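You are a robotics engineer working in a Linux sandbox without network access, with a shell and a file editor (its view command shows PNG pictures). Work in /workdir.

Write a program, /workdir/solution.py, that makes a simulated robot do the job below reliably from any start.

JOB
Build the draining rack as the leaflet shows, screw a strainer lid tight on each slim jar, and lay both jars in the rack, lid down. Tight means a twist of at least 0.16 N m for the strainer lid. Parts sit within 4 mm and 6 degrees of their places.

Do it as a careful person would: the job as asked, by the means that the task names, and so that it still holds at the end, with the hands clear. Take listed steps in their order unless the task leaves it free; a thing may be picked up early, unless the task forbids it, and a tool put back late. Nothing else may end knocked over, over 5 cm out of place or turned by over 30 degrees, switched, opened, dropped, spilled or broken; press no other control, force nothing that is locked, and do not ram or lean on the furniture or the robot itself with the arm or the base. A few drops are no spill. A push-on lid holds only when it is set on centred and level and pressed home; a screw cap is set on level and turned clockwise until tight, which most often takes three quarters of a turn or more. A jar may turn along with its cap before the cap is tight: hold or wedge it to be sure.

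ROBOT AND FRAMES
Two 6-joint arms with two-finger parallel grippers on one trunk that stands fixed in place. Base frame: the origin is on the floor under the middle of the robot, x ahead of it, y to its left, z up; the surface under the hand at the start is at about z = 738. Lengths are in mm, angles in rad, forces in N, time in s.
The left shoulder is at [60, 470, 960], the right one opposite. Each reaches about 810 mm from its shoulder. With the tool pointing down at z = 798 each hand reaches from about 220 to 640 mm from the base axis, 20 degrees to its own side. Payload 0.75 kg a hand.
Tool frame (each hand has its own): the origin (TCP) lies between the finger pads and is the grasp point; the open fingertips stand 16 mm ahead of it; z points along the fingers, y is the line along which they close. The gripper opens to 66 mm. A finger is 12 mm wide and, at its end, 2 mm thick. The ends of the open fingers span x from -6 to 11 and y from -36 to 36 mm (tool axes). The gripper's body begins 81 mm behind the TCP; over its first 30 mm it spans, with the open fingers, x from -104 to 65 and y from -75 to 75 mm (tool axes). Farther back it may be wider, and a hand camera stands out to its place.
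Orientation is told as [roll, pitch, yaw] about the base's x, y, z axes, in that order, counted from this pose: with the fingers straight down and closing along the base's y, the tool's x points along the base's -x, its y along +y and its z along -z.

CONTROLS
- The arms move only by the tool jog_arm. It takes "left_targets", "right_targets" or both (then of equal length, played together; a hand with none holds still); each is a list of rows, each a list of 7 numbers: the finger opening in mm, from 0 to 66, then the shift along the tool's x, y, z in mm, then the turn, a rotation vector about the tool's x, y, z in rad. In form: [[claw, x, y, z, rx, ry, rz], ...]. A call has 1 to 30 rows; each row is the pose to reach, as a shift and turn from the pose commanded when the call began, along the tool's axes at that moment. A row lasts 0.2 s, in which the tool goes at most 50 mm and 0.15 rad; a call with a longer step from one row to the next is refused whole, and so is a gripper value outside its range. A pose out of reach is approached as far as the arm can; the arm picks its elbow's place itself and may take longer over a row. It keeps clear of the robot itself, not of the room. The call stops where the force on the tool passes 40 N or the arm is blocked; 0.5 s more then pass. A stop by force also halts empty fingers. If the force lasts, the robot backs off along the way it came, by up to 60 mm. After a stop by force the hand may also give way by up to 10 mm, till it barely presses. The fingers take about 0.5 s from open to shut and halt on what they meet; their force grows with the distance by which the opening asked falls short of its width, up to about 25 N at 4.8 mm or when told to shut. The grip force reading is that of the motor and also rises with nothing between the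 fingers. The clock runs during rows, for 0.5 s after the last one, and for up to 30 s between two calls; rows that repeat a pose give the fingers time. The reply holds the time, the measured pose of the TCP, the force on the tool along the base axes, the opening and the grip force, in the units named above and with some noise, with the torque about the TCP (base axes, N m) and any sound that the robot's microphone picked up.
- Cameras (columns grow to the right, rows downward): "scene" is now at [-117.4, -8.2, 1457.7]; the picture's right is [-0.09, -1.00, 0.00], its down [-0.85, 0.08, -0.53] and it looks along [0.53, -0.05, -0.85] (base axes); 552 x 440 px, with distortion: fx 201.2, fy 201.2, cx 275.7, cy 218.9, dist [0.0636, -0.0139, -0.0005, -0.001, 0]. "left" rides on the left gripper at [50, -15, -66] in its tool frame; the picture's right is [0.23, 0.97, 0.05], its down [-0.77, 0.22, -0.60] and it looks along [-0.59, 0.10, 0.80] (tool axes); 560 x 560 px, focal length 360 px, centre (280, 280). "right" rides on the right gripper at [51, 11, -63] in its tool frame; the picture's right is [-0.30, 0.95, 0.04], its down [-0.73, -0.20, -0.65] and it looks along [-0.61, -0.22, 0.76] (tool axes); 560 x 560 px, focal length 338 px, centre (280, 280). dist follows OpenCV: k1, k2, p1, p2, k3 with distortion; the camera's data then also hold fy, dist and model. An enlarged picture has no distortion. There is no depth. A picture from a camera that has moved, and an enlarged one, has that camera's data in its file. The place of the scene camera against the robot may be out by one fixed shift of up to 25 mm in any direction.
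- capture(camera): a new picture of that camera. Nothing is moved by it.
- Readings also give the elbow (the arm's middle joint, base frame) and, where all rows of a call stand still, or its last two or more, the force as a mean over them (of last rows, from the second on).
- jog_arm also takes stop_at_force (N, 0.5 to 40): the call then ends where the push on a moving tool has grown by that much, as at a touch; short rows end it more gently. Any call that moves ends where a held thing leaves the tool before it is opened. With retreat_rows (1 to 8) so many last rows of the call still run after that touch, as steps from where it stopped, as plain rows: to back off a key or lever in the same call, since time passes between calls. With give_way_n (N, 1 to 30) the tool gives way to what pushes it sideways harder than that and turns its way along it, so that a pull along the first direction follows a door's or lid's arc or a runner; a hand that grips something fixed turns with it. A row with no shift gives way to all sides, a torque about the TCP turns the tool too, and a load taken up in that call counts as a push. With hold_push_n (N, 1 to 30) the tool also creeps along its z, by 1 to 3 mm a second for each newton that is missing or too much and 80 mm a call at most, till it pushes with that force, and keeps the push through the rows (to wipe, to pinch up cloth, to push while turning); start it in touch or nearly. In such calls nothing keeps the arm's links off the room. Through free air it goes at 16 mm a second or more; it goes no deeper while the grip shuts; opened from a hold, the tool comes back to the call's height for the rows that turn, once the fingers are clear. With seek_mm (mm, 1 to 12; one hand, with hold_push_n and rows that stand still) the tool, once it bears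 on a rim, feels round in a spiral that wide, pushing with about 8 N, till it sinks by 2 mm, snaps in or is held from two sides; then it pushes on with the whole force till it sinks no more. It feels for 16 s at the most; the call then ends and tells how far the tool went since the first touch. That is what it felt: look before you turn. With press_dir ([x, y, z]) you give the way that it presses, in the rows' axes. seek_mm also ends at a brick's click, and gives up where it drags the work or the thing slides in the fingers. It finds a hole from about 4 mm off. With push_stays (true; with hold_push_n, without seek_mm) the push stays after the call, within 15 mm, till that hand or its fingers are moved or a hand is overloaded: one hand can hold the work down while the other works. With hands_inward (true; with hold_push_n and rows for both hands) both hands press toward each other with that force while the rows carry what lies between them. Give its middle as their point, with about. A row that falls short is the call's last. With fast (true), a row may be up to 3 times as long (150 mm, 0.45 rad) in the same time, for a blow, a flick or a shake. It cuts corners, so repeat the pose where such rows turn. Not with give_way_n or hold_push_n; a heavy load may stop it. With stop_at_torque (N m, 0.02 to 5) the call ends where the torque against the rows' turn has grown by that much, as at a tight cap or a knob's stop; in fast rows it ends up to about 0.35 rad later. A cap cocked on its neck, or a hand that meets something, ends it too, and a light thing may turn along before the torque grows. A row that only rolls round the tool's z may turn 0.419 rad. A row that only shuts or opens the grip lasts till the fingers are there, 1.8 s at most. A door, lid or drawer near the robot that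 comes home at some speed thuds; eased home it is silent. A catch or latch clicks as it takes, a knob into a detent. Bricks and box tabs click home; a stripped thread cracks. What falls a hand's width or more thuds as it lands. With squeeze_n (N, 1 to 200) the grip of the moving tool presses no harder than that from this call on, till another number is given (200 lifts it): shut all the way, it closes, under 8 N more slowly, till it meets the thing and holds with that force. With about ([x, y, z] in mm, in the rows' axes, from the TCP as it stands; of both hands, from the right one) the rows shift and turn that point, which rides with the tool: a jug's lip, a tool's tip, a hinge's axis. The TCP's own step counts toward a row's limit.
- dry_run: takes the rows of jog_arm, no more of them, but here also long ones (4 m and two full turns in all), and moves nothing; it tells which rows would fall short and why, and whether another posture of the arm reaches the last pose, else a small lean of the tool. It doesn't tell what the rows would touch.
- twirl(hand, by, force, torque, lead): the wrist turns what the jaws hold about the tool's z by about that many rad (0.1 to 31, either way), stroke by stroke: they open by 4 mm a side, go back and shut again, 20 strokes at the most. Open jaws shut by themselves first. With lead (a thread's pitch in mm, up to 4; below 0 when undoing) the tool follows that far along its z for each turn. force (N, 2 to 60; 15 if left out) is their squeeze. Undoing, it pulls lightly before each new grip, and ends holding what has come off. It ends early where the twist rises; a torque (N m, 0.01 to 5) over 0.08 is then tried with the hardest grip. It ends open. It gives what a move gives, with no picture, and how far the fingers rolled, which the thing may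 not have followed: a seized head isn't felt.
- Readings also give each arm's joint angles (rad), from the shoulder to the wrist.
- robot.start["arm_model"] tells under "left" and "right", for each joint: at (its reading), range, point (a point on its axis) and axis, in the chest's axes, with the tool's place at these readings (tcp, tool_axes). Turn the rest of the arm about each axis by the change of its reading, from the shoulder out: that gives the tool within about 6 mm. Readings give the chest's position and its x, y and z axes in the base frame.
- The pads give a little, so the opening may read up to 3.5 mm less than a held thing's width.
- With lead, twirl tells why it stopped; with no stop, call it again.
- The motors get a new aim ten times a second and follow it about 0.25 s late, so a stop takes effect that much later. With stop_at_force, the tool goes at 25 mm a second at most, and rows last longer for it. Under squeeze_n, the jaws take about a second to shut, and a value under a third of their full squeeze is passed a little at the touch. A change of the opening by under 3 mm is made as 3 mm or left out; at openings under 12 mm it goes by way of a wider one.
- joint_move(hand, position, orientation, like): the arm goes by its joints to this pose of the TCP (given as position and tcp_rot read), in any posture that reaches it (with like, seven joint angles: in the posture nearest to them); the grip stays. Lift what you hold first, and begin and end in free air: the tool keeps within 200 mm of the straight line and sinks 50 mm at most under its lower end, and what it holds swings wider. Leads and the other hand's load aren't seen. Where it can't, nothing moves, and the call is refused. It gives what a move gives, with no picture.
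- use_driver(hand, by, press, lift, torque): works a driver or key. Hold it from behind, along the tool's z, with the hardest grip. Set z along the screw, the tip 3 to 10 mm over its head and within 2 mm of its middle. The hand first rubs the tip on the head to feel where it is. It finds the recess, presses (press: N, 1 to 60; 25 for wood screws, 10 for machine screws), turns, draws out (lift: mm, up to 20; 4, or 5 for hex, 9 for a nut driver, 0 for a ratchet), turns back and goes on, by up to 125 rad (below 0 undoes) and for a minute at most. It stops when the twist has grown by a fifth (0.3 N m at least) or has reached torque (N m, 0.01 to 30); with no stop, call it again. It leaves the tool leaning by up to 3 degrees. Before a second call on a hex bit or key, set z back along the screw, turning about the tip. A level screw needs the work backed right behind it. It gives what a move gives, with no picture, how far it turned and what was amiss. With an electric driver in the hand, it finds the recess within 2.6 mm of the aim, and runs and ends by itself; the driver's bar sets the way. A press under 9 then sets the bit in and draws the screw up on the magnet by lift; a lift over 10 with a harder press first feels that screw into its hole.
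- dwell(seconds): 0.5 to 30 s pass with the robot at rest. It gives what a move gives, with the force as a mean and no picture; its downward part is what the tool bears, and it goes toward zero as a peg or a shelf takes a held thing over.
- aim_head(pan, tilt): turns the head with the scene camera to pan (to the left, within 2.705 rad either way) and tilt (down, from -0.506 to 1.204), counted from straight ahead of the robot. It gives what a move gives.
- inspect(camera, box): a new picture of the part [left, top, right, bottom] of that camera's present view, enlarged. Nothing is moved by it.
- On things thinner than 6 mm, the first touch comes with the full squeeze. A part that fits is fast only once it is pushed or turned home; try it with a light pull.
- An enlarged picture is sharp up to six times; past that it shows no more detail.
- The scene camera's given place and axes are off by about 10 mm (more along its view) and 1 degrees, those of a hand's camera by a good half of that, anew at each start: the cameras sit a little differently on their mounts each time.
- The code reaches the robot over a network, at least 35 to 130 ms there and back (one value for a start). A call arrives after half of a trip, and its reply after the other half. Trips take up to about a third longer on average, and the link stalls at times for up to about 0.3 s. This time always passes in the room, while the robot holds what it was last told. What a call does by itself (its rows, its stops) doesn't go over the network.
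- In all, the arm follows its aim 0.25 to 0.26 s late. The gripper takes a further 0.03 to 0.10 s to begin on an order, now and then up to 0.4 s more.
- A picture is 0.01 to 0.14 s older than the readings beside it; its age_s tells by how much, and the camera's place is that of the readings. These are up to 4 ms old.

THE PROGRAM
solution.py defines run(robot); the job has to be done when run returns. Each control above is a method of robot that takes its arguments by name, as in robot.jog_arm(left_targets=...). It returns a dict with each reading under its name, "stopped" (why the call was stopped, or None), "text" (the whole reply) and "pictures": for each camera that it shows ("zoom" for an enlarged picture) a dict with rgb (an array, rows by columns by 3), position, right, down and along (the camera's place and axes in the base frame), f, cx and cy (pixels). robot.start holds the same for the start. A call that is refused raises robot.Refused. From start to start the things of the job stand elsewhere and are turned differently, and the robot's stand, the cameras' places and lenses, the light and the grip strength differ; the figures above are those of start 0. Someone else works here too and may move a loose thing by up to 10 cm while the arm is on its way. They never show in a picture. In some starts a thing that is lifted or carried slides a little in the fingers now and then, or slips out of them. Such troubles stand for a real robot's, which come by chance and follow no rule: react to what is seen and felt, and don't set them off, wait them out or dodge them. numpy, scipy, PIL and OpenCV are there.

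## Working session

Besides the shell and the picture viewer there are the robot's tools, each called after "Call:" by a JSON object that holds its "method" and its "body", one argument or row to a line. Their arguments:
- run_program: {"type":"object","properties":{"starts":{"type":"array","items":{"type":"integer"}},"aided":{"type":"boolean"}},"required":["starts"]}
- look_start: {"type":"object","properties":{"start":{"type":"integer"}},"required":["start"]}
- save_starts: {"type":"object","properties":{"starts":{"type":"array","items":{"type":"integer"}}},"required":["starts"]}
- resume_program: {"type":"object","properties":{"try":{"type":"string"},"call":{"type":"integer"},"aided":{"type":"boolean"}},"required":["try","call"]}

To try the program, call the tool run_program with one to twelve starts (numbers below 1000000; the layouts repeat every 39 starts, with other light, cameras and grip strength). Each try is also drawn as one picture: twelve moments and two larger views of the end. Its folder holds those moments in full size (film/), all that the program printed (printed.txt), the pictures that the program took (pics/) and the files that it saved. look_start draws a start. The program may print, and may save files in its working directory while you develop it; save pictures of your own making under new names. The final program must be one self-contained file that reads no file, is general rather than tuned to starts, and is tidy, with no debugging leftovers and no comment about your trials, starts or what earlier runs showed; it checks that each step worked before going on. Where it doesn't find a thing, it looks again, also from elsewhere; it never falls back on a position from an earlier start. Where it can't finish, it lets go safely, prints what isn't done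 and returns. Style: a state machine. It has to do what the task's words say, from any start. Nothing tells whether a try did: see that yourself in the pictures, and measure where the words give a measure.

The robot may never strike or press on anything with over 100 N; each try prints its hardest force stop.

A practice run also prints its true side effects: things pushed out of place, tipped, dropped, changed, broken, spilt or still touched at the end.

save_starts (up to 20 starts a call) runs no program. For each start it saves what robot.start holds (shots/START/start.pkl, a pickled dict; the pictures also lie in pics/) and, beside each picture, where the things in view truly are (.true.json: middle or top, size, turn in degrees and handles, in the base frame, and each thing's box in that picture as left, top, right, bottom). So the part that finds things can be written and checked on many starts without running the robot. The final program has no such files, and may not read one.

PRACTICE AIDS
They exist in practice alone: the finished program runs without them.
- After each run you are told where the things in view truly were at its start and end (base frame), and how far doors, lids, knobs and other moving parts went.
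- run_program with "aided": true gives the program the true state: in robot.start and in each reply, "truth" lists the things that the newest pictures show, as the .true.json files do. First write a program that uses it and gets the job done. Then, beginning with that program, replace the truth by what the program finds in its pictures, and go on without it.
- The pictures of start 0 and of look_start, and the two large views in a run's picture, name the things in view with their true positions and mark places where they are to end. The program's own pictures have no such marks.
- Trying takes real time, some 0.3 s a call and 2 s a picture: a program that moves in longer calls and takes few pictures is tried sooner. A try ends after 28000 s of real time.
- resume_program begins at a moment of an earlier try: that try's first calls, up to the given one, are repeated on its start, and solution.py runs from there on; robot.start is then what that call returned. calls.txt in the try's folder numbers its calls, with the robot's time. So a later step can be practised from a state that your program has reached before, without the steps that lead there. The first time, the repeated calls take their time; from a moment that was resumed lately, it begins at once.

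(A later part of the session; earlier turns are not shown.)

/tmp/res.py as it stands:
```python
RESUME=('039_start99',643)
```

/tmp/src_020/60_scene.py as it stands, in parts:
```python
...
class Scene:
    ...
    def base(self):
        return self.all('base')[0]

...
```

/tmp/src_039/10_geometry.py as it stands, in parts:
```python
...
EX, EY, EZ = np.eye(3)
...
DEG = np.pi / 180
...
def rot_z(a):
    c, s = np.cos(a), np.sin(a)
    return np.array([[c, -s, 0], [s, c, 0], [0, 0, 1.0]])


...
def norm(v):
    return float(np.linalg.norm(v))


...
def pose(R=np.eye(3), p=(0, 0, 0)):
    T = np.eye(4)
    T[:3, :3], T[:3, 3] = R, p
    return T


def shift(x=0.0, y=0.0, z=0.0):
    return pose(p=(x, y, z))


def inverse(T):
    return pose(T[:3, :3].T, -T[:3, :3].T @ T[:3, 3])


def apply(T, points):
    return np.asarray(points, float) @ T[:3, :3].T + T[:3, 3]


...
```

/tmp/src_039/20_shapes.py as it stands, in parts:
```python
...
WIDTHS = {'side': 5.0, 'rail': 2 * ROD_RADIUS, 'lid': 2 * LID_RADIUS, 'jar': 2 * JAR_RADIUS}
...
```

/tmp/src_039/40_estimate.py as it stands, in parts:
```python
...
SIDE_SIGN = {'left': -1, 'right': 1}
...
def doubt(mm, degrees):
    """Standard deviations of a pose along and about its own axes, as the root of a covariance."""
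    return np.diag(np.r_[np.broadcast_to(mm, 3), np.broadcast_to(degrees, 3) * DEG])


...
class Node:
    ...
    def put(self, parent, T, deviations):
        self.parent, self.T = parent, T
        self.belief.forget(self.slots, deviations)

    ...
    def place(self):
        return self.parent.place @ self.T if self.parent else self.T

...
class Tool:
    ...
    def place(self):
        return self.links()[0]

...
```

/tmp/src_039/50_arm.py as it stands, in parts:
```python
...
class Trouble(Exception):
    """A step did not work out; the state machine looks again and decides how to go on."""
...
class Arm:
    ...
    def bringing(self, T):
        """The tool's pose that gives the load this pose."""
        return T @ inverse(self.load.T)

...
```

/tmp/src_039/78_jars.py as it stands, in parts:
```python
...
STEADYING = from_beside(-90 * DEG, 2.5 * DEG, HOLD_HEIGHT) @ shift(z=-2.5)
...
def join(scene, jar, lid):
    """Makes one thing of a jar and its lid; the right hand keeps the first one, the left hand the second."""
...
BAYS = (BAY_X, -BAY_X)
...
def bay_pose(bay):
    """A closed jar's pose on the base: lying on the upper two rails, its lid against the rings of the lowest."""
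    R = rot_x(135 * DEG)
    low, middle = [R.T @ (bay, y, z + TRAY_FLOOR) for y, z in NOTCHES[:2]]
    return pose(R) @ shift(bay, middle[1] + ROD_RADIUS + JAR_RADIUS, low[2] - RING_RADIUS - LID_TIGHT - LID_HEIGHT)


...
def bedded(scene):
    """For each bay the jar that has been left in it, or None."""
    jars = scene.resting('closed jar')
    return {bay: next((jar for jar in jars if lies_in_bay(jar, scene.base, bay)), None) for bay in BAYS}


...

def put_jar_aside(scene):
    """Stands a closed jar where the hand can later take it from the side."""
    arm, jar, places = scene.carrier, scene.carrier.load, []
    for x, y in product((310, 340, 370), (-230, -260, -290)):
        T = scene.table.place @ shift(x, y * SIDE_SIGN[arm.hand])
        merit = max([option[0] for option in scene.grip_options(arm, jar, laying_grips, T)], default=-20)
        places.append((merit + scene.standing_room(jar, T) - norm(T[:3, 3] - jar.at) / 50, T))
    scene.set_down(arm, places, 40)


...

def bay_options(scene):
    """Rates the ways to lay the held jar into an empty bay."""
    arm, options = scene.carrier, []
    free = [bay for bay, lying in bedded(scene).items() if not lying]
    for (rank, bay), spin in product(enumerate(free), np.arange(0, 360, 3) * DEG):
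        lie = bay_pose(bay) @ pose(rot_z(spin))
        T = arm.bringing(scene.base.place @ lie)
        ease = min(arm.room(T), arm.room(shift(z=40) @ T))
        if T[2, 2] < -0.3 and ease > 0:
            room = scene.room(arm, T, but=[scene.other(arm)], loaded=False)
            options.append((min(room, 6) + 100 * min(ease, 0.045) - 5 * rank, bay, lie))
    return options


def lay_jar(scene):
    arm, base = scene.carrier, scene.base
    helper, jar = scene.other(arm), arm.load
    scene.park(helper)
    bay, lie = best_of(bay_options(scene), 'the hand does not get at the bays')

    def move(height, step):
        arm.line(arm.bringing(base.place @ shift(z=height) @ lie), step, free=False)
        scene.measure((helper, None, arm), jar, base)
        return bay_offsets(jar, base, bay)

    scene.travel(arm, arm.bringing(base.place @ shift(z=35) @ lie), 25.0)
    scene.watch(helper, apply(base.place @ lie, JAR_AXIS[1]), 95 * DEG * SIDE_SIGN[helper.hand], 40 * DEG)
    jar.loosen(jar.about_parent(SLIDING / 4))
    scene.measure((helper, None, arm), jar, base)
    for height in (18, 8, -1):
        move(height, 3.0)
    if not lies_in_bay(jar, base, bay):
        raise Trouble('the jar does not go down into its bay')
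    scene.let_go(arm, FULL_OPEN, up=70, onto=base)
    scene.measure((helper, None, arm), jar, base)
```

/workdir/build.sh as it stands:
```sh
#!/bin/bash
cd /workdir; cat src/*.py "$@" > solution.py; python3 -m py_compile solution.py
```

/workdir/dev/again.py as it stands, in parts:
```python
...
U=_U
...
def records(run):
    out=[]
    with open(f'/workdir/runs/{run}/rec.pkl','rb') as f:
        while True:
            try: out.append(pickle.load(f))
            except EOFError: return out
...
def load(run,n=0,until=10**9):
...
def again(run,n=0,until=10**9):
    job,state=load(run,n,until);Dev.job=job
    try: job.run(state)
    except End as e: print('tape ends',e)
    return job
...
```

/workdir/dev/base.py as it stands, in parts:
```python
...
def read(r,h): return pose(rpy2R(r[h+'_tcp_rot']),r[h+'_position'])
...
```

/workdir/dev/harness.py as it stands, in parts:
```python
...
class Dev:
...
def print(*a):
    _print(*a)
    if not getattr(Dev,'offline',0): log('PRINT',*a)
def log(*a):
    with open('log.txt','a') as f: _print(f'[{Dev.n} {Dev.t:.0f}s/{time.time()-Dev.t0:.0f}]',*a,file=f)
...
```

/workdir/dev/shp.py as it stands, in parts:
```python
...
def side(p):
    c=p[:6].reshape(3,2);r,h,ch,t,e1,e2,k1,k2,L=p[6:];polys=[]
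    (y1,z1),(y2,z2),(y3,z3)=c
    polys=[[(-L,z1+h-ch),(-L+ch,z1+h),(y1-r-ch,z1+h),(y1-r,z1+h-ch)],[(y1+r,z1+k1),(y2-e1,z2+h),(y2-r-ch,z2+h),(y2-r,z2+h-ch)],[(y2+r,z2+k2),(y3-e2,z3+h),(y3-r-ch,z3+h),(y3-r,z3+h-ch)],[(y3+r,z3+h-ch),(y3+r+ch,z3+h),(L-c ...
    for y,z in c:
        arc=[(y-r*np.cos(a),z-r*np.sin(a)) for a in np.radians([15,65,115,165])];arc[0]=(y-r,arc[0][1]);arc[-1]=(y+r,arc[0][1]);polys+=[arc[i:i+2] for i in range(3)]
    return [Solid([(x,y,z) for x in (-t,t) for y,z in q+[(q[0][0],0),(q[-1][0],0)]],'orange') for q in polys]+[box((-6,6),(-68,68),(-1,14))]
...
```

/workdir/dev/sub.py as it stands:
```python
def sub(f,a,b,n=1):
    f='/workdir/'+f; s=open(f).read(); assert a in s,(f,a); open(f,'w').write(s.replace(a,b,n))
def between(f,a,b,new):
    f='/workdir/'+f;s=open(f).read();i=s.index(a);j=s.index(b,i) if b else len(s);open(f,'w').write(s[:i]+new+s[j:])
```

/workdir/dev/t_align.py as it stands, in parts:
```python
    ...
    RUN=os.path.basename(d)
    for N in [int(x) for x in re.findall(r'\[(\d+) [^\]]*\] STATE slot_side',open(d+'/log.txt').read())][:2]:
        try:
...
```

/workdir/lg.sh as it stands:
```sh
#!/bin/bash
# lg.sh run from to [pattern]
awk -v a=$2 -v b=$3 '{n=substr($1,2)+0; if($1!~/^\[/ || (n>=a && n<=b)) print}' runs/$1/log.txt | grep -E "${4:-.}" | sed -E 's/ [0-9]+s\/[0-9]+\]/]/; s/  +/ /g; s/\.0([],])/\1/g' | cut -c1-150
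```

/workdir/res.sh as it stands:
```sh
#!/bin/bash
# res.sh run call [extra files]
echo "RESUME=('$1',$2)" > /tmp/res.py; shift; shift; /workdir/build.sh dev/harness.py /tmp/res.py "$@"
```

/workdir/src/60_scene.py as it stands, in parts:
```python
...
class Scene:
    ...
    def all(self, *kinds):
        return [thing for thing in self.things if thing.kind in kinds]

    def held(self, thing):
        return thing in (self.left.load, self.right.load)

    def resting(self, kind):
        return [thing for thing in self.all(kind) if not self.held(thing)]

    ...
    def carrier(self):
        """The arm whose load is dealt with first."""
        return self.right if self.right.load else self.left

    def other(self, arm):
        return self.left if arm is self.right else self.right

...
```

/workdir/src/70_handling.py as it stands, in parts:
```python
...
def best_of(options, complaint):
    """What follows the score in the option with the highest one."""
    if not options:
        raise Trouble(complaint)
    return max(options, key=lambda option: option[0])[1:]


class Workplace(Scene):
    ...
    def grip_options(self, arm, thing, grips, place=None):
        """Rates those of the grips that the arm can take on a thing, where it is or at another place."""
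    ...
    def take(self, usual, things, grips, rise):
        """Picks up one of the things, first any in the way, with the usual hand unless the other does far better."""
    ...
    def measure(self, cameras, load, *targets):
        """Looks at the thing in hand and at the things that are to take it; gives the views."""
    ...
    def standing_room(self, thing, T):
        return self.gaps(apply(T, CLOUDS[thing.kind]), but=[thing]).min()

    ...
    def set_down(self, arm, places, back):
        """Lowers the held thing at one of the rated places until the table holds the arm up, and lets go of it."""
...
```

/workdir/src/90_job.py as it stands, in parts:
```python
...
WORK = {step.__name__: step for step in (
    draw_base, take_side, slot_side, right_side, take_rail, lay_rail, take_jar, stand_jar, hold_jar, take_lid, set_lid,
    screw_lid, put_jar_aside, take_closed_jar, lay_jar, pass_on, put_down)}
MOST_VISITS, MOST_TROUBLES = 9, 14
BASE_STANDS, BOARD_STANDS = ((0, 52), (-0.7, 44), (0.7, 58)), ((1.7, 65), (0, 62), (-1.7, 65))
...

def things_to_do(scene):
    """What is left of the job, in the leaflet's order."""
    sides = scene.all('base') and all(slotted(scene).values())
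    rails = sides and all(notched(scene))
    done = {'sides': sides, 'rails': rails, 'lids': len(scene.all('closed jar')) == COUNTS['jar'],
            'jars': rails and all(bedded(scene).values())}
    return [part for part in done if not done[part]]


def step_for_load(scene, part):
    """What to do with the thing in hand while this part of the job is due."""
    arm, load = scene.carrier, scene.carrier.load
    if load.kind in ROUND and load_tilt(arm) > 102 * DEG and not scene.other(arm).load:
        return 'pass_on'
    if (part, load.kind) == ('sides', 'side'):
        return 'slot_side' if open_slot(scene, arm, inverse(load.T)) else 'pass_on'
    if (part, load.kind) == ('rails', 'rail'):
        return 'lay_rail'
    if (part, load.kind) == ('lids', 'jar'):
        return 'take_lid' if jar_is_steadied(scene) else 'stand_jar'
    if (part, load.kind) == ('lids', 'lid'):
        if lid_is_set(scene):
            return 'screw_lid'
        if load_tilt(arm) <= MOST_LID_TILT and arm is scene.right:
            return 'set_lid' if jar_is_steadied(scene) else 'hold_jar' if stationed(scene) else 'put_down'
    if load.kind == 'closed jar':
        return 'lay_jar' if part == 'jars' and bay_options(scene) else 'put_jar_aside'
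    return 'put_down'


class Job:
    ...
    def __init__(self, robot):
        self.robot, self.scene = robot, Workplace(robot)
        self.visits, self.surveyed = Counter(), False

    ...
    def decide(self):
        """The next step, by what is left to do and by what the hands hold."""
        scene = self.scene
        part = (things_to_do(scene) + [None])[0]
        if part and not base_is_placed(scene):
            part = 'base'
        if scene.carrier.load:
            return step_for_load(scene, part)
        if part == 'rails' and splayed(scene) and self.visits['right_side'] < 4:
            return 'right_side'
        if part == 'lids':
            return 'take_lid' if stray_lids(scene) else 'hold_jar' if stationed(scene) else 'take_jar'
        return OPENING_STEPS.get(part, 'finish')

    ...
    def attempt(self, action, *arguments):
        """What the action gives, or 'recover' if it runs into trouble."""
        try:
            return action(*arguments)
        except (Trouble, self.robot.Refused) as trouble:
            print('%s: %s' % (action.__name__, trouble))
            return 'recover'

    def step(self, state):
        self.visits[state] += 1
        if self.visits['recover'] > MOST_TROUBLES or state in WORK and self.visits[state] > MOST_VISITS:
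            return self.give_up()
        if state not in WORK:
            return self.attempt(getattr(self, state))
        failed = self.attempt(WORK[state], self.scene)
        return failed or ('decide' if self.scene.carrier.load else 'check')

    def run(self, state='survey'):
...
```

View /tmp/m.png

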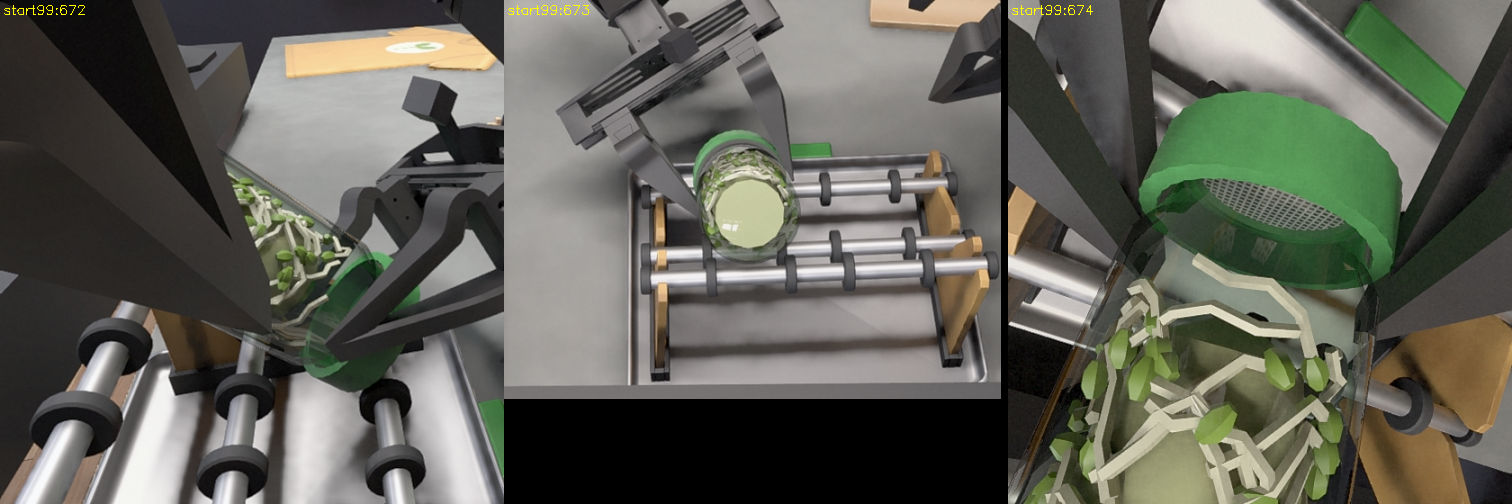

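```bash
cd /workdir && cat > /tmp/e3.py <<'E'
from sub import sub
sub('src/78_jars.py','''def bay_options(scene):''','''def bay_room(scene, T):
    return scene.room(scene.carrier, T, but=[scene.other(scene.carrier)], loaded=False)


def bay_options(scene):''')
sub('src/78_jars.py','''        if T[2, 2] < -0.3 and ease > 0:
            room = scene.room(arm, T, but=[scene.other(arm)], loaded=False)
            options''','''        room = bay_room(scene, T) if T[2, 2] < -0.3 and ease > 0 else 0
        if room > 0:
            options''')
sub('src/78_jars.py','''    scene.measure((helper, None, arm), jar, base)
    for height in (18, 8, -1):''','''    scene.measure((helper, None, arm), jar, base)
    if bay_room(scene, arm.bringing(base.place @ lie)) < -1.5:
        raise Trouble('the jar has slid in the fingers')
    for height in (18, 8, -1):''')
sub('src/90_job.py','''MOST_VISITS, MOST_TROUBLES = 9, 14''','''MOST_VISITS, MOST_TROUBLES = 12, 20''')
sub('src/90_job.py','''

def things_to_do''','''
RELEASING_STEPS = {'lay_rail': 'put_down', 'set_lid': 'put_down', 'lay_jar': 'put_jar_aside'}


def things_to_do''')
sub('src/90_job.py','''}

RELEASING''','''}
RELEASING''') if '}\n\nRELEASING' in open('/workdir/src/90_job.py').read() else 0
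sub('src/90_job.py','''self.visits, self.surveyed = Counter(), False''','''self.visits, self.setbacks, self.surveyed = Counter(), Counter(), False''')
sub('src/90_job.py','''        """The next step, by what is left to do and by what the hands hold."""''','''        """The next step, by what is left to do and what the hands hold; after two setbacks a load is taken anew."""''')
sub('src/90_job.py','''            return step_for_load(scene, part)
''','''            step = step_for_load(scene, part)
            if self.setbacks[step] < 2:
                return step
            self.setbacks[step] = 0
            return RELEASING_STEPS.get(step, step)
''')
sub('src/90_job.py','''        failed = self.attempt(WORK[state], self.scene)
''','''        failed = self.attempt(WORK[state], self.scene)
        self.setbacks[state] = self.setbacks[state] + 1 if failed else 0
''')
E
./py /tmp/e3.py; sed -n 1,14p src/90_job.py; ./build.sh; python3 dev/lint.py; ./res.sh 041_start99 650
```

```text
# ---------------------------------------------------------------- the job as a state machine

WORK = {step.__name__: step for step in (
    draw_base, take_side, slot_side, right_side, take_rail, lay_rail, take_jar, stand_jar, hold_jar, take_lid, set_lid,
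    screw_lid, put_jar_aside, take_closed_jar, lay_jar, pass_on, put_down)}
MOST_VISITS, MOST_TROUBLES = 12, 20
BASE_STANDS, BOARD_STANDS = ((0, 52), (-0.7, 44), (0.7, 58)), ((1.7, 65), (0, 62), (-1.7, 65))
OPENING_STEPS = {'base': 'draw_base', 'sides': 'take_side', 'rails': 'take_rail', 'jars': 'take_closed_jar'}
RELEASING_STEPS = {'lay_rail': 'put_down', 'set_lid': 'put_down', 'lay_jar': 'put_jar_aside'}


def things_to_do(scene):
    """What is left of the job, in the leaflet's order."""
    sides = scene.all('base') and all(slotted(scene).values())
once: ['__len__']
top_grips {'place'}
rail_grips {'arm', 'scene'}
standing_grips {'scene'}
turning_grips {'scene'}
laying_grips {'scene'}
2569 lines; >120: 0 >130: 0
```

Call:
{"method": "resume_program", "body": {
  "try": "041_start99",
  "call": 650,
  "aided": true
}}

```text
start 99: the program ran to its end; ended at 947 s after 6 calls; force stops 0; side effects: dr jar0 is still touched; dr lid1 is still touched; picture: runs/042_start99/film.png
truly, at the start (base frame, mm): rack base middle [551.0, 18.0, 751.0], turned -98.0 degrees; rack rail middle [492.0, 284.0, 768.0], turned -14.0 degrees; rack rail middle [547.0, 282.0, 768.0], turned -1.0 degrees; rack rail middle [602.0, 281.0, 768.0], turned -1.0 degrees; rack side middle [569.0, -327.0, 800.0], turned 85.0 degrees; slim jar middle [639.0, -168.0, 803.0], turned -17.0 degrees; rack side middle [559.0, -360.0, 800.0], turned 85.0 degrees; slim jar middle [621.0, -283.0, 803.0], turned -139.0 degrees; strainer lid middle [540.0, -140.0, 757.0], turned -17.0 degrees; strainer lid middle [512.0, -255.0, 757.0], turned -56.0 degrees; rail board middle [547.0, 282.0, 755.0], turned -91.0 degrees; jar board middle [575.0, -258.0, 752.0], turned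 -95.0 degrees
truly, at the end (base frame, mm): rack base middle [294.0, -55.0, 751.0], turned 92.0 degrees; rack rail middle [329.0, -55.0, 787.0], turned 2.0 degrees; rack rail middle [276.0, -57.0, 804.0], turned 2.0 degrees; rack rail middle [241.0, -58.0, 839.0], turned 2.0 degrees; rack side middle [284.0, 34.0, 798.0], turned 93.0 degrees; slim jar middle [268.0, -20.0, 899.0], turned 108.0 degrees; rack side middle [291.0, -146.0, 798.0], turned 92.0 degrees; slim jar middle [368.0, -233.0, 795.0], turned -135.0 degrees; strainer lid middle [368.0, -233.0, 845.0], turned 54.0 degrees; strainer lid middle [312.0, -15.0, 875.0], turned 92.0 degrees; jar board middle [575.0, -258.0, 752.0], turned -95.0 degrees; rail board middle [547.0, 282.0, 755.0], turned -91.0 degrees
EXC 2547, in attempt
    return action(*arguments)
  File "solution.py", line 2502, in decide
    if self.setbacks[step] < 2:
       ^^^^^^^^^^^^^
AttributeError: 'Job' object has no attribute 'setbacks'
```

```bash
cd /workdir && ./py -c "
from sub import sub
sub('dev/harness.py','''    Dev.job=job
''','''    Dev.job=job;job.setbacks=getattr(job,'setbacks',Counter())
''')
sub('dev/again.py','Dev.job,state=u.load();','Dev.job,state=u.load();Dev.job.setbacks=getattr(Dev.job,\"setbacks\",Counter());')
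" && ./res.sh 041_start99 650
```

```text
(no output)
```

Call:
{"method": "resume_program", "body": {
  "try": "041_start99",
  "call": 650,
  "aided": true
}}

```text
start 99: the program ran to its end; ended at 1398 s after 334 calls; force stops 0; side effects: none; picture: runs/043_start99/film.png
truly, at the start (base frame, mm): rack base middle [551.0, 18.0, 751.0], turned -98.0 degrees; rack rail middle [492.0, 284.0, 768.0], turned -14.0 degrees; rack rail middle [547.0, 282.0, 768.0], turned -1.0 degrees; rack rail middle [602.0, 281.0, 768.0], turned -1.0 degrees; rack side middle [569.0, -327.0, 800.0], turned 85.0 degrees; slim jar middle [639.0, -168.0, 803.0], turned -17.0 degrees; rack side middle [559.0, -360.0, 800.0], turned 85.0 degrees; slim jar middle [621.0, -283.0, 803.0], turned -139.0 degrees; strainer lid middle [540.0, -140.0, 757.0], turned -17.0 degrees; strainer lid middle [512.0, -255.0, 757.0], turned -56.0 degrees; rail board middle [547.0, 282.0, 755.0], turned -91.0 degrees; jar board middle [575.0, -258.0, 752.0], turned -95.0 degrees
truly, at the end (base frame, mm): rack base middle [294.0, -55.0, 751.0], turned 92.0 degrees; rack rail middle [329.0, -54.0, 787.0], turned 2.0 degrees; rack rail middle [276.0, -56.0, 804.0], turned 2.0 degrees; rack rail middle [241.0, -57.0, 839.0], turned 3.0 degrees; rack side middle [284.0, 35.0, 798.0], turned 93.0 degrees; slim jar middle [302.0, 237.0, 795.0], turned 149.0 degrees; rack side middle [291.0, -145.0, 798.0], turned 92.0 degrees; slim jar middle [284.0, -17.0, 841.0], turned 77.0 degrees; strainer lid middle [319.0, -15.0, 805.0], turned -111.0 degrees; strainer lid middle [302.0, 237.0, 845.0], turned -179.0 degrees; rail board middle [547.0, 282.0, 755.0], turned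 -91.0 degrees; jar board middle [575.0, -258.0, 752.0], turned -95.0 degrees
Not done: jars
```

```bash
cd /workdir && ./lg.sh 043_start99 0 99999 'STATE|PRINT|MOVED|GRIP|SLID|LOST|BAY_OFF|SHIFTED|REFUTED|UNSURE|STOPPED|TEXT|REFUSED' | head -70
```

```text
[650] STATE recover
[653] STATE check
[656] STATE put_jar_aside
[665] STATE check
[666] MOVED lid [313, 226, 881] -> [313, 226, 845] -177.0 0
[666] MOVED jar [313, 225, 831] -> [313, 226, 795] 150.0 0
[668] STATE take_closed_jar
[669] GRIP right closed jar [ 372. -228. 56.] [ 1. -2. 77.] z [-0.5 0.9 -0. ] w 56 m -1.4
[686] STATE lay_jar
[696] BAY_OFFSETS [ -0.91 10.96 -11.05 -0.79 11.59 -11.05]
[700] BAY_OFFSETS [-0.55 4.71 -5.45 -0.37 5.18 -5.45]
[704] BAY_OFFSETS [ 0.51 -0.84 -1.15 0.72 -0.53 -1.15]
[709] STATE check
[712] STATE take_closed_jar
[713] GRIP left closed jar [311. 229. 56.] [-1. -2. 77.] z [-0.5 -0.9 -0. ] w 56 m -1.3
[728] STATE put_jar_aside
[736] STATE check
[737] MOVED jar [311, 227, 824] -> [311, 227, 795] 150.0 0
[737] MOVED lid [311, 227, 874] -> [311, 227, 845] -178.0 0
[739] STATE take_closed_jar
[739] GRIP left closed jar [309. 230. 56.] [-1. -2. 77.] z [-0.5 -0.9 -0. ] w 56 m -1.3
[752] STATE put_jar_aside
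[759] STATE check
[760] MOVED jar [311, 227, 824] -> [312, 227, 795] 150.0 0
[760] MOVED lid [311, 227, 874] -> [312, 227, 845] -178.0 0
[762] STATE take_closed_jar
[762] GRIP left closed jar [310. 229. 56.] [-1. -2. 77.] z [-0.5 -0.9 -0. ] w 56 m -1.3
[775] STATE put_jar_aside
[782] STATE check
[783] MOVED jar [311, 227, 824] -> [310, 227, 795] 150.0 0
[783] MOVED lid [311, 227, 874] -> [310, 227, 845] -178.0 0
[785] STATE take_closed_jar
[785] GRIP left closed jar [309. 230. 56.] [-1. -2. 77.] z [-0.5 -0.9 -0. ] w 56 m -1.3
[800] STATE put_jar_aside
[807] STATE check
[808] MOVED jar [312, 227, 825] -> [311, 227, 795] 150.0 0
[808] MOVED lid [312, 227, 875] -> [311, 227, 845] -178.0 0
[810] STATE take_closed_jar
[810] GRIP left closed jar [310. 230. 56.] [-1. -2. 77.] z [-0.5 -0.9 -0. ] w 56 m -1.3
[824] STATE put_jar_aside
[832] STATE check
[833] MOVED jar [310, 227, 823] -> [312, 227, 795] 149.0 0
[833] MOVED lid [310, 227, 873] -> [312, 227, 845] -178.0 0
[835] STATE take_closed_jar
[835] GRIP left closed jar [311. 230. 56.] [-1. -2. 77.] z [-0.5 -0.9 -0. ] w 56 m -1.3
[848] STATE put_jar_aside
[856] STATE check
[857] MOVED lid [311, 227, 873] -> [313, 227, 845] -178.0 0
[857] MOVED jar [311, 228, 823] -> [313, 227, 795] 149.0 0
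[859] STATE take_closed_jar
[859] GRIP left closed jar [312. 229. 56.] [-1. -2. 77.] z [-0.5 -0.9 -0. ] w 56 m -1.3
[876] SLID closed jar [ 1.5 0.6 -11. -0.2 -0.8 0. ]
[876] STATE put_jar_aside
[883] STATE check
[884] MOVED jar [312, 229, 823] -> [311, 228, 795] 149.0 0
[884] MOVED lid [312, 229, 873] -> [311, 228, 845] -178.0 0
[886] STATE take_closed_jar
[886] GRIP left closed jar [309. 229. 56.] [-1. -2. 77.] z [-0.5 -0.9 -0. ] w 56 m -1.3
[899] STATE put_jar_aside
[906] STATE check
[907] MOVED jar [311, 228, 822] -> [311, 227, 795] 150.0 0
[907] MOVED lid [312, 227, 872] -> [311, 227, 845] -178.0 0
[909] STATE take_closed_jar
[909] GRIP left closed jar [310. 230. 56.] [-1. -2. 77.] z [-0.5 -0.9 -0. ] w 56 m -1.3
[923] STATE put_jar_aside
[930] STATE check
[931] MOVED lid [312, 227, 873] -> [312, 227, 845] -178.0 0
[931] MOVED jar [311, 227, 823] -> [312, 227, 795] 150.0 0
[933] STATE take_closed_jar
[933] GRIP left closed jar [311. 230. 56.] [-1. -2. 77.] z [-0.5 -0.9 -0. ] w 56 m -1.3
```

```bash
cd /workdir && cat > /tmp/e4.py <<'E'
from sub import sub, between
between('src/78_jars.py','def put_jar_aside(scene):','def lay_jar(scene):','''def unbedded(scene):
    return [jar for jar in scene.all('closed jar') if jar not in bedded(scene).values()]


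def bay_room(scene, arm, T):
    return scene.room(arm, T, WIDTHS['jar'] - 1.5, [scene.other(arm)] + unbedded(scene), loaded=False)


def bay_options(scene, arm, held):
    """Rates the ways to lay a jar with this pose in the hand into an empty bay, best the one far from the next jar."""
    free, options = [bay for bay, lying in bedded(scene).items() if not lying], []
    waiting = [jar for jar in unbedded(scene) if not scene.held(jar)]
    free.sort(key=lambda bay: -sum(norm(apply(scene.base.place, bay * EX) - jar.at) for jar in waiting))
    for (rank, bay), spin in product(enumerate(free), np.arange(0, 360, 3) * DEG):
        lie = bay_pose(bay) @ pose(rot_z(spin))
        T = scene.base.place @ lie @ inverse(held)
        ease = min(arm.room(T), arm.room(shift(z=40) @ T)) if T[2, 2] < -0.3 else 0
        room = bay_room(scene, arm, T) if ease > 0 else 0
        if room > 0:
            options.append((min(room, 6) + 100 * min(ease, 0.045) - 5 * rank, bay, lie))
    return options


def laying_arms(scene):
    """The arms that would get a jar into an empty bay if they had a good grip on it."""
    return [arm for arm in scene.arms if bay_options(scene, arm, inverse(STEADYING))] or scene.arms


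def put_jar_aside(scene):
    """Stands a closed jar where a hand that gets at an empty bay can later take it from the side."""
    arm, jar, places = scene.carrier, scene.carrier.load, []
    taker = arm if arm in laying_arms(scene) else scene.other(arm)
    own = product((310, 340, 370), np.array([-230, -260, -290]) * SIDE_SIGN[arm.hand])
    for x, y in own if taker is arm else product((425, 450, 475), range(-90, 100, 30)):
        T = scene.table.place @ shift(x, y)
        merit = max([option[0] for option in scene.grip_options(taker, jar, laying_grips, T)], default=-20)
        places.append((merit + scene.standing_room(jar, T) - norm(T[:3, 3] - jar.at) / 50, T))
    scene.set_down(arm, places, 40)


def take_closed_jar(scene):
    scene.take(laying_arms(scene)[-1], unbedded(scene), closed_jar_grips, 15)


''')
sub('src/78_jars.py',"best_of(bay_options(scene), ","best_of(bay_options(scene, arm, jar.T), ")
sub('src/78_jars.py',"bay_room(scene, arm.bringing(base.place @ lie))","bay_room(scene, arm, arm.bringing(base.place @ lie))")
sub('src/90_job.py',"bay_options(scene) else","bay_options(scene, arm, load.T) else")
E
./py /tmp/e4.py; grep -n "but = \[thing\]" -B3 -A3 src/70_handling.py
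cat > dev/t_bay.py <<'E'
from again import *
import re,time
for d in sorted(sum((glob.glob('/workdir/runs/'+p) for p in sys.argv[1:]),[])):
    RUN=os.path.basename(d);out=[]
    for N in [int(x) for x in re.findall(r'\[(\d+) [^\]]*\] STATE lay_jar',open(d+'/log.txt').read())][:1]:
        u=U(open(f'{d}/job{N}.pkl','rb'));u.robot=None;job,state=u.load();sc=job.scene;arm=sc.carrier
        def best(a,held):
            o=bay_options(sc,a,held)
            r=[]
            for b in BAYS:
                ob=[x for x in o if x[1]==b]
                r.append('%4.1f'%bay_room(sc,a,sc.base.place@max(ob,key=lambda x:x[0])[2]@inverse(held)) if ob else '  - ')
            return ' '.join(r)
        t=time.time()
        out.append('now '+best(arm,arm.load.T)+' %.1fs'%(time.time()-t))
        out.append('free L '+best(sc.left,inverse(STEADYING))+' R '+best(sc.right,inverse(STEADYING)))
        other=sc.resting('closed jar')[0]
        for b in BAYS:
            other.put(sc.base,bay_pose(b),doubt(1,1))
            out.append('L '+best(sc.left,inverse(STEADYING))+' R '+best(sc.right,inverse(STEADYING)))
    print(RUN[:3]+RUN[9:],' | '.join(out))
E
./py dev/t_bay.py '039*' '037*'
```

```text
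49-    def grip_options(self, arm, thing, grips, place=None):
50-        """Rates those of the grips that the arm can take on a thing, where it is or at another place."""
51-        place, enough, options = thing.place if place is None else place, ENOUGH_ROOM[thing.kind], []
52:        but = [thing] + [other for other in self.arms if not other.load]
53-        for grip in grips(self, arm, place):
54-            T = place @ grip.T
55-            ease = min(arm.room(T), arm.room(backed_off(T, grip.back)))
03712 now  6.3  1.2 0.1s | free L  7.1  1.1 R  7.1  9.7 | L   -    -  R   -   9.7 | L  7.1   -  R  6.9   - 
03713 now  1.7  1.2 0.1s | free L  3.2  1.4 R  6.7  9.2 | L   -    -  R   -   9.2 | L  3.2   -  R  6.7   - 
03714 now  2.7  0.4 0.1s | free L  2.4  0.4 R  6.2  8.9 | L   -    -  R   -   8.9 | L  2.4   -  R  6.2   - 
03715 now  3.5  0.7 0.1s | free L  5.5  1.0 R  6.5  8.8 | L   -    -  R   -   8.8 | L  5.5   -  R  6.5   - 
03716 now  3.9  1.3 0.1s | free L  4.3  1.1 R  8.0  9.3 | L   -    -  R   -   9.3 | L  4.3   -  R  8.0   - 
03717 now  5.7  0.3 0.1s | free L  6.4  0.4 R  6.4  9.1 | L   -    -  R   -   9.1 | L  6.4   -  R  6.4   - 
03718 now  3.3   -  0.1s | free L  5.1  0.4 R  5.2  9.2 | L   -    -  R   -   9.2 | L  5.1   -  R  5.0   - 
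03719 now  4.9  1.2 0.1s | free L  5.1  1.1 R  7.3  9.7 | L   -    -  R   -   9.7 | L  5.1   -  R  6.9   - 
03720 now  5.5  0.4 0.1s | free L  5.8  0.6 R  8.1  9.0 | L   -    -  R   -   9.0 | L  5.8   -  R  8.1   - 
03721 now  0.9  1.0 0.1s | free L  3.9  1.4 R  6.5  9.2 | L   -    -  R   -   9.2 | L  3.9   -  R  6.5   - 
03722 
03723 now  5.0  0.2 0.1s | free L  6.2  0.4 R  6.1  9.9 | L   -    -  R   -   9.9 | L  6.2   -  R  5.0   - 
039101 now  5.8  1.8 0.1s | free L  6.4  1.5 R  8.9 10.1 | L   -    -  R   -  10.1 | L  6.4   -  R  8.9   - 
039139 now  3.6  0.2 0.1s | free L  5.3  0.5 R  7.8  9.1 | L   -    -  R   -   9.1 | L  5.3   -  R  7.8   - 
03952 now  2.9  1.1 0.1s | free L  4.6  1.2 R  8.2  9.2 | L   -    -  R   -   9.2 | L  4.6   -  R  8.2   - 
03957 now  4.8  0.6 0.1s | free L  4.5  0.7 R  8.2  9.5 | L   -    -  R   -   9.5 | L  4.5   -  R  8.2   - 
03990 now  6.3  1.6 0.2s | free L  6.3  1.6 R  7.4  9.7 | L   -    -  R   -   9.7 | L  6.3   -  R  6.9   - 
03992 now  3.2  1.1 0.1s | free L  4.0  0.6 R  6.6  9.4 | L   -    -  R   -   9.4 | L  4.0   -  R  6.6   - 
03993 now  4.9  1.1 0.1s | free L  6.1  1.2 R  7.3  9.7 | L   -    -  R   -   9.7 | L  6.1   -  R  6.9   - 
03994 now  4.5  1.3 0.1s | free L  5.5  1.6 R  5.6  9.6 | L   -    -  R   -   9.6 | L  5.5   -  R  5.0   - 
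03995 now  5.8  1.3 0.1s | free L  5.7  1.1 R  8.1  9.2 | L   -    -  R   -   9.2 | L  5.7   -  R  8.1   - 
03997 now  4.5  1.4 0.1s | free L  4.7  1.2 R  8.3  9.3 | L   -    -  R   -   9.3 | L  4.7   -  R  8.3   - 
03998 now  5.3  1.1 0.1s | free L  5.9  1.3 R  8.6 10.0 | L   -    -  R   -  10.0 | L  5.9   -  R  8.6   - 
03999 now  5.0  1.2 0.2s | free L  6.2  1.2 R  7.4 10.0 | L   -    -  R   -  10.0 | L  6.2   -  R  6.9   - 
```

```bash
cd /workdir && ./res.sh 041_start99 650
```

```text
(no output)
```

Call:
{"method": "resume_program", "body": {
  "try": "041_start99",
  "call": 650,
  "aided": true
}}

```text
start 99: the program ran to its end; ended at 1166 s after 143 calls; force stops 0; side effects: none; picture: runs/044_start99/film.png
truly, at the start (base frame, mm): rack base middle [551.0, 18.0, 751.0], turned -98.0 degrees; rack rail middle [492.0, 284.0, 768.0], turned -14.0 degrees; rack rail middle [547.0, 282.0, 768.0], turned -1.0 degrees; rack rail middle [602.0, 281.0, 768.0], turned -1.0 degrees; rack side middle [569.0, -327.0, 800.0], turned 85.0 degrees; slim jar middle [639.0, -168.0, 803.0], turned -17.0 degrees; rack side middle [559.0, -360.0, 800.0], turned 85.0 degrees; slim jar middle [621.0, -283.0, 803.0], turned -139.0 degrees; strainer lid middle [540.0, -140.0, 757.0], turned -17.0 degrees; strainer lid middle [512.0, -255.0, 757.0], turned -56.0 degrees; rail board middle [547.0, 282.0, 755.0], turned -91.0 degrees; jar board middle [575.0, -258.0, 752.0], turned -95.0 degrees
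truly, at the end (base frame, mm): rack base middle [294.0, -55.0, 751.0], turned 92.0 degrees; rack rail middle [330.0, -54.0, 787.0], turned 3.0 degrees; rack rail middle [276.0, -56.0, 804.0], turned 3.0 degrees; rack rail middle [241.0, -57.0, 839.0], turned 3.0 degrees; rack side middle [284.0, 35.0, 798.0], turned 93.0 degrees; slim jar middle [285.0, -17.0, 841.0], turned 136.0 degrees; rack side middle [292.0, -145.0, 798.0], turned 93.0 degrees; slim jar middle [288.0, -93.0, 841.0], turned 90.0 degrees; strainer lid middle [323.0, -92.0, 805.0], turned -97.0 degrees; strainer lid middle [320.0, -16.0, 805.0], turned 108.0 degrees; rail board middle [547.0, 282.0, 755.0], turned -91.0 degrees; jar board middle [575.0, -258.0, 752.0], turned -95.0 degrees
The rack is built, and both jars lie in it with their lids tight.
```

```bash
cd /workdir && ./lg.sh 044_start99 0 99999 'STATE|PRINT|GRIP|SLID|LOST|BAY_OFF|SHIFTED|REFUTED|UNSURE|STOPPED|TEXT|REFUSED' | head -40; ./res.sh 043_start99 712
```

```text
[650] STATE recover
[653] STATE check
[656] STATE put_jar_aside
[665] STATE check
[668] STATE take_closed_jar
[669] GRIP right closed jar [ 372. -228. 56.] [ 1. -2. 77.] z [-0.5 0.9 -0. ] w 56 m -1.4
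[686] STATE lay_jar
[696] BAY_OFFSETS [ -0.24 14.23 -12.58 -0.22 14.8 -12.58]
[700] BAY_OFFSETS [-0.05 4.72 -6.01 -0.18 4.72 -6.01]
[704] BAY_OFFSETS [ 1.1 0.99 -0.64 1.58 1.69 -0.64]
[709] STATE check
[712] STATE take_closed_jar
[714] GRIP right closed jar [311. 229. 56.] [-0. 2. 78.] z [ 0.1 0.9 -0.3] w 56 m -3.2
[730] STATE put_jar_aside
[739] STATE check
[742] STATE take_closed_jar
[742] GRIP right closed jar [ 370. -228. 56.] [-2. 2. 77.] z [-0.5 0.9 -0. ] w 56 m -1.4
[759] STATE lay_jar
[769] BAY_OFFSETS [ 0.72 9.62 -9.36 0.8 10.09 -9.36]
[773] BAY_OFFSETS [-0.19 3.8 -4.66 0.06 4.02 -4.66]
[777] BAY_OFFSETS [-0.32 -0.66 0.06 -0.16 -0.65 0.06]
[782] STATE check
[785] STATE finish
[793] PRINT The rack is built, and both jars lie in it with their lids tight.
```

Call:
{"method": "resume_program", "body": {
  "try": "043_start99",
  "call": 712,
  "aided": true
}}

```text
start 99: the program ran to its end; ended at 1173 s after 78 calls; force stops 0; side effects: none; picture: runs/045_start99/film.png
truly, at the start (base frame, mm): rack base middle [551.0, 18.0, 751.0], turned -98.0 degrees; rack rail middle [492.0, 284.0, 768.0], turned -14.0 degrees; rack rail middle [547.0, 282.0, 768.0], turned -1.0 degrees; rack rail middle [602.0, 281.0, 768.0], turned -1.0 degrees; rack side middle [569.0, -327.0, 800.0], turned 85.0 degrees; slim jar middle [639.0, -168.0, 803.0], turned -17.0 degrees; rack side middle [559.0, -360.0, 800.0], turned 85.0 degrees; slim jar middle [621.0, -283.0, 803.0], turned -139.0 degrees; strainer lid middle [540.0, -140.0, 757.0], turned -17.0 degrees; strainer lid middle [512.0, -255.0, 757.0], turned -56.0 degrees; rail board middle [547.0, 282.0, 755.0], turned -91.0 degrees; jar board middle [575.0, -258.0, 752.0], turned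 -95.0 degrees
truly, at the end (base frame, mm): rack base middle [294.0, -55.0, 751.0], turned 92.0 degrees; rack rail middle [329.0, -53.0, 787.0], turned 2.0 degrees; rack rail middle [276.0, -56.0, 804.0], turned 2.0 degrees; rack rail middle [241.0, -57.0, 839.0], turned 2.0 degrees; rack side middle [284.0, 35.0, 798.0], turned 93.0 degrees; slim jar middle [287.0, -93.0, 840.0], turned 99.0 degrees; rack side middle [291.0, -145.0, 798.0], turned 92.0 degrees; slim jar middle [284.0, -14.0, 841.0], turned 78.0 degrees; strainer lid middle [319.0, -12.0, 805.0], turned -109.0 degrees; strainer lid middle [322.0, -92.0, 805.0], turned 76.0 degrees; rail board middle [547.0, 282.0, 755.0], turned -91.0 degrees; jar board middle [575.0, -258.0, 752.0], turned -95.0 degrees
The rack is built, and both jars lie in it with their lids tight.
```

```bash
cd /workdir && ./lg.sh 045_start99 0 99999 'STATE|PRINT|GRIP|SLID|LOST|BAY_OFF|SHIFTED|REFUTED|UNSURE|STOPPED|TEXT|REFUSED' | head -40
```

```text
[712] STATE take_closed_jar
[713] GRIP left closed jar [311. 229. 56.] [-1. -2. 77.] z [-0.5 -0.9 -0. ] w 56 m -1.3
[727] STATE put_jar_aside
[735] STATE check
[738] STATE take_closed_jar
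[740] GRIP right closed jar [450. 57. 56.] [ 1. 2. 77.] z [ 0.1 1. -0. ] w 56 m -0.5
[755] STATE lay_jar
[762] SLID closed jar [-1.1 -2.1 4.8 -3.6 1.4 -0.1]
[766] SLID closed jar [ 0.7 1.4 -4.9 -1.2 0. -0.2]
[766] BAY_OFFSETS [ 0.38 15.2 -17.79 0.6 17.49 -17.82]
[770] BAY_OFFSETS [ 0.63 5.54 -5.34 0.62 6.14 -5.35]
[774] BAY_OFFSETS [-0. -0.53 0.82 0.44 -0.26 0.82]
[779] STATE check
[782] STATE finish
[790] PRINT The rack is built, and both jars lie in it with their lids tight.
```

```bash
cd /workdir && ./build.sh dev/harness.py && rm -rf runs/*/pics && df -h . | tail -1
```

```text
/dev/vda        252G   37G   46G  45% /
```

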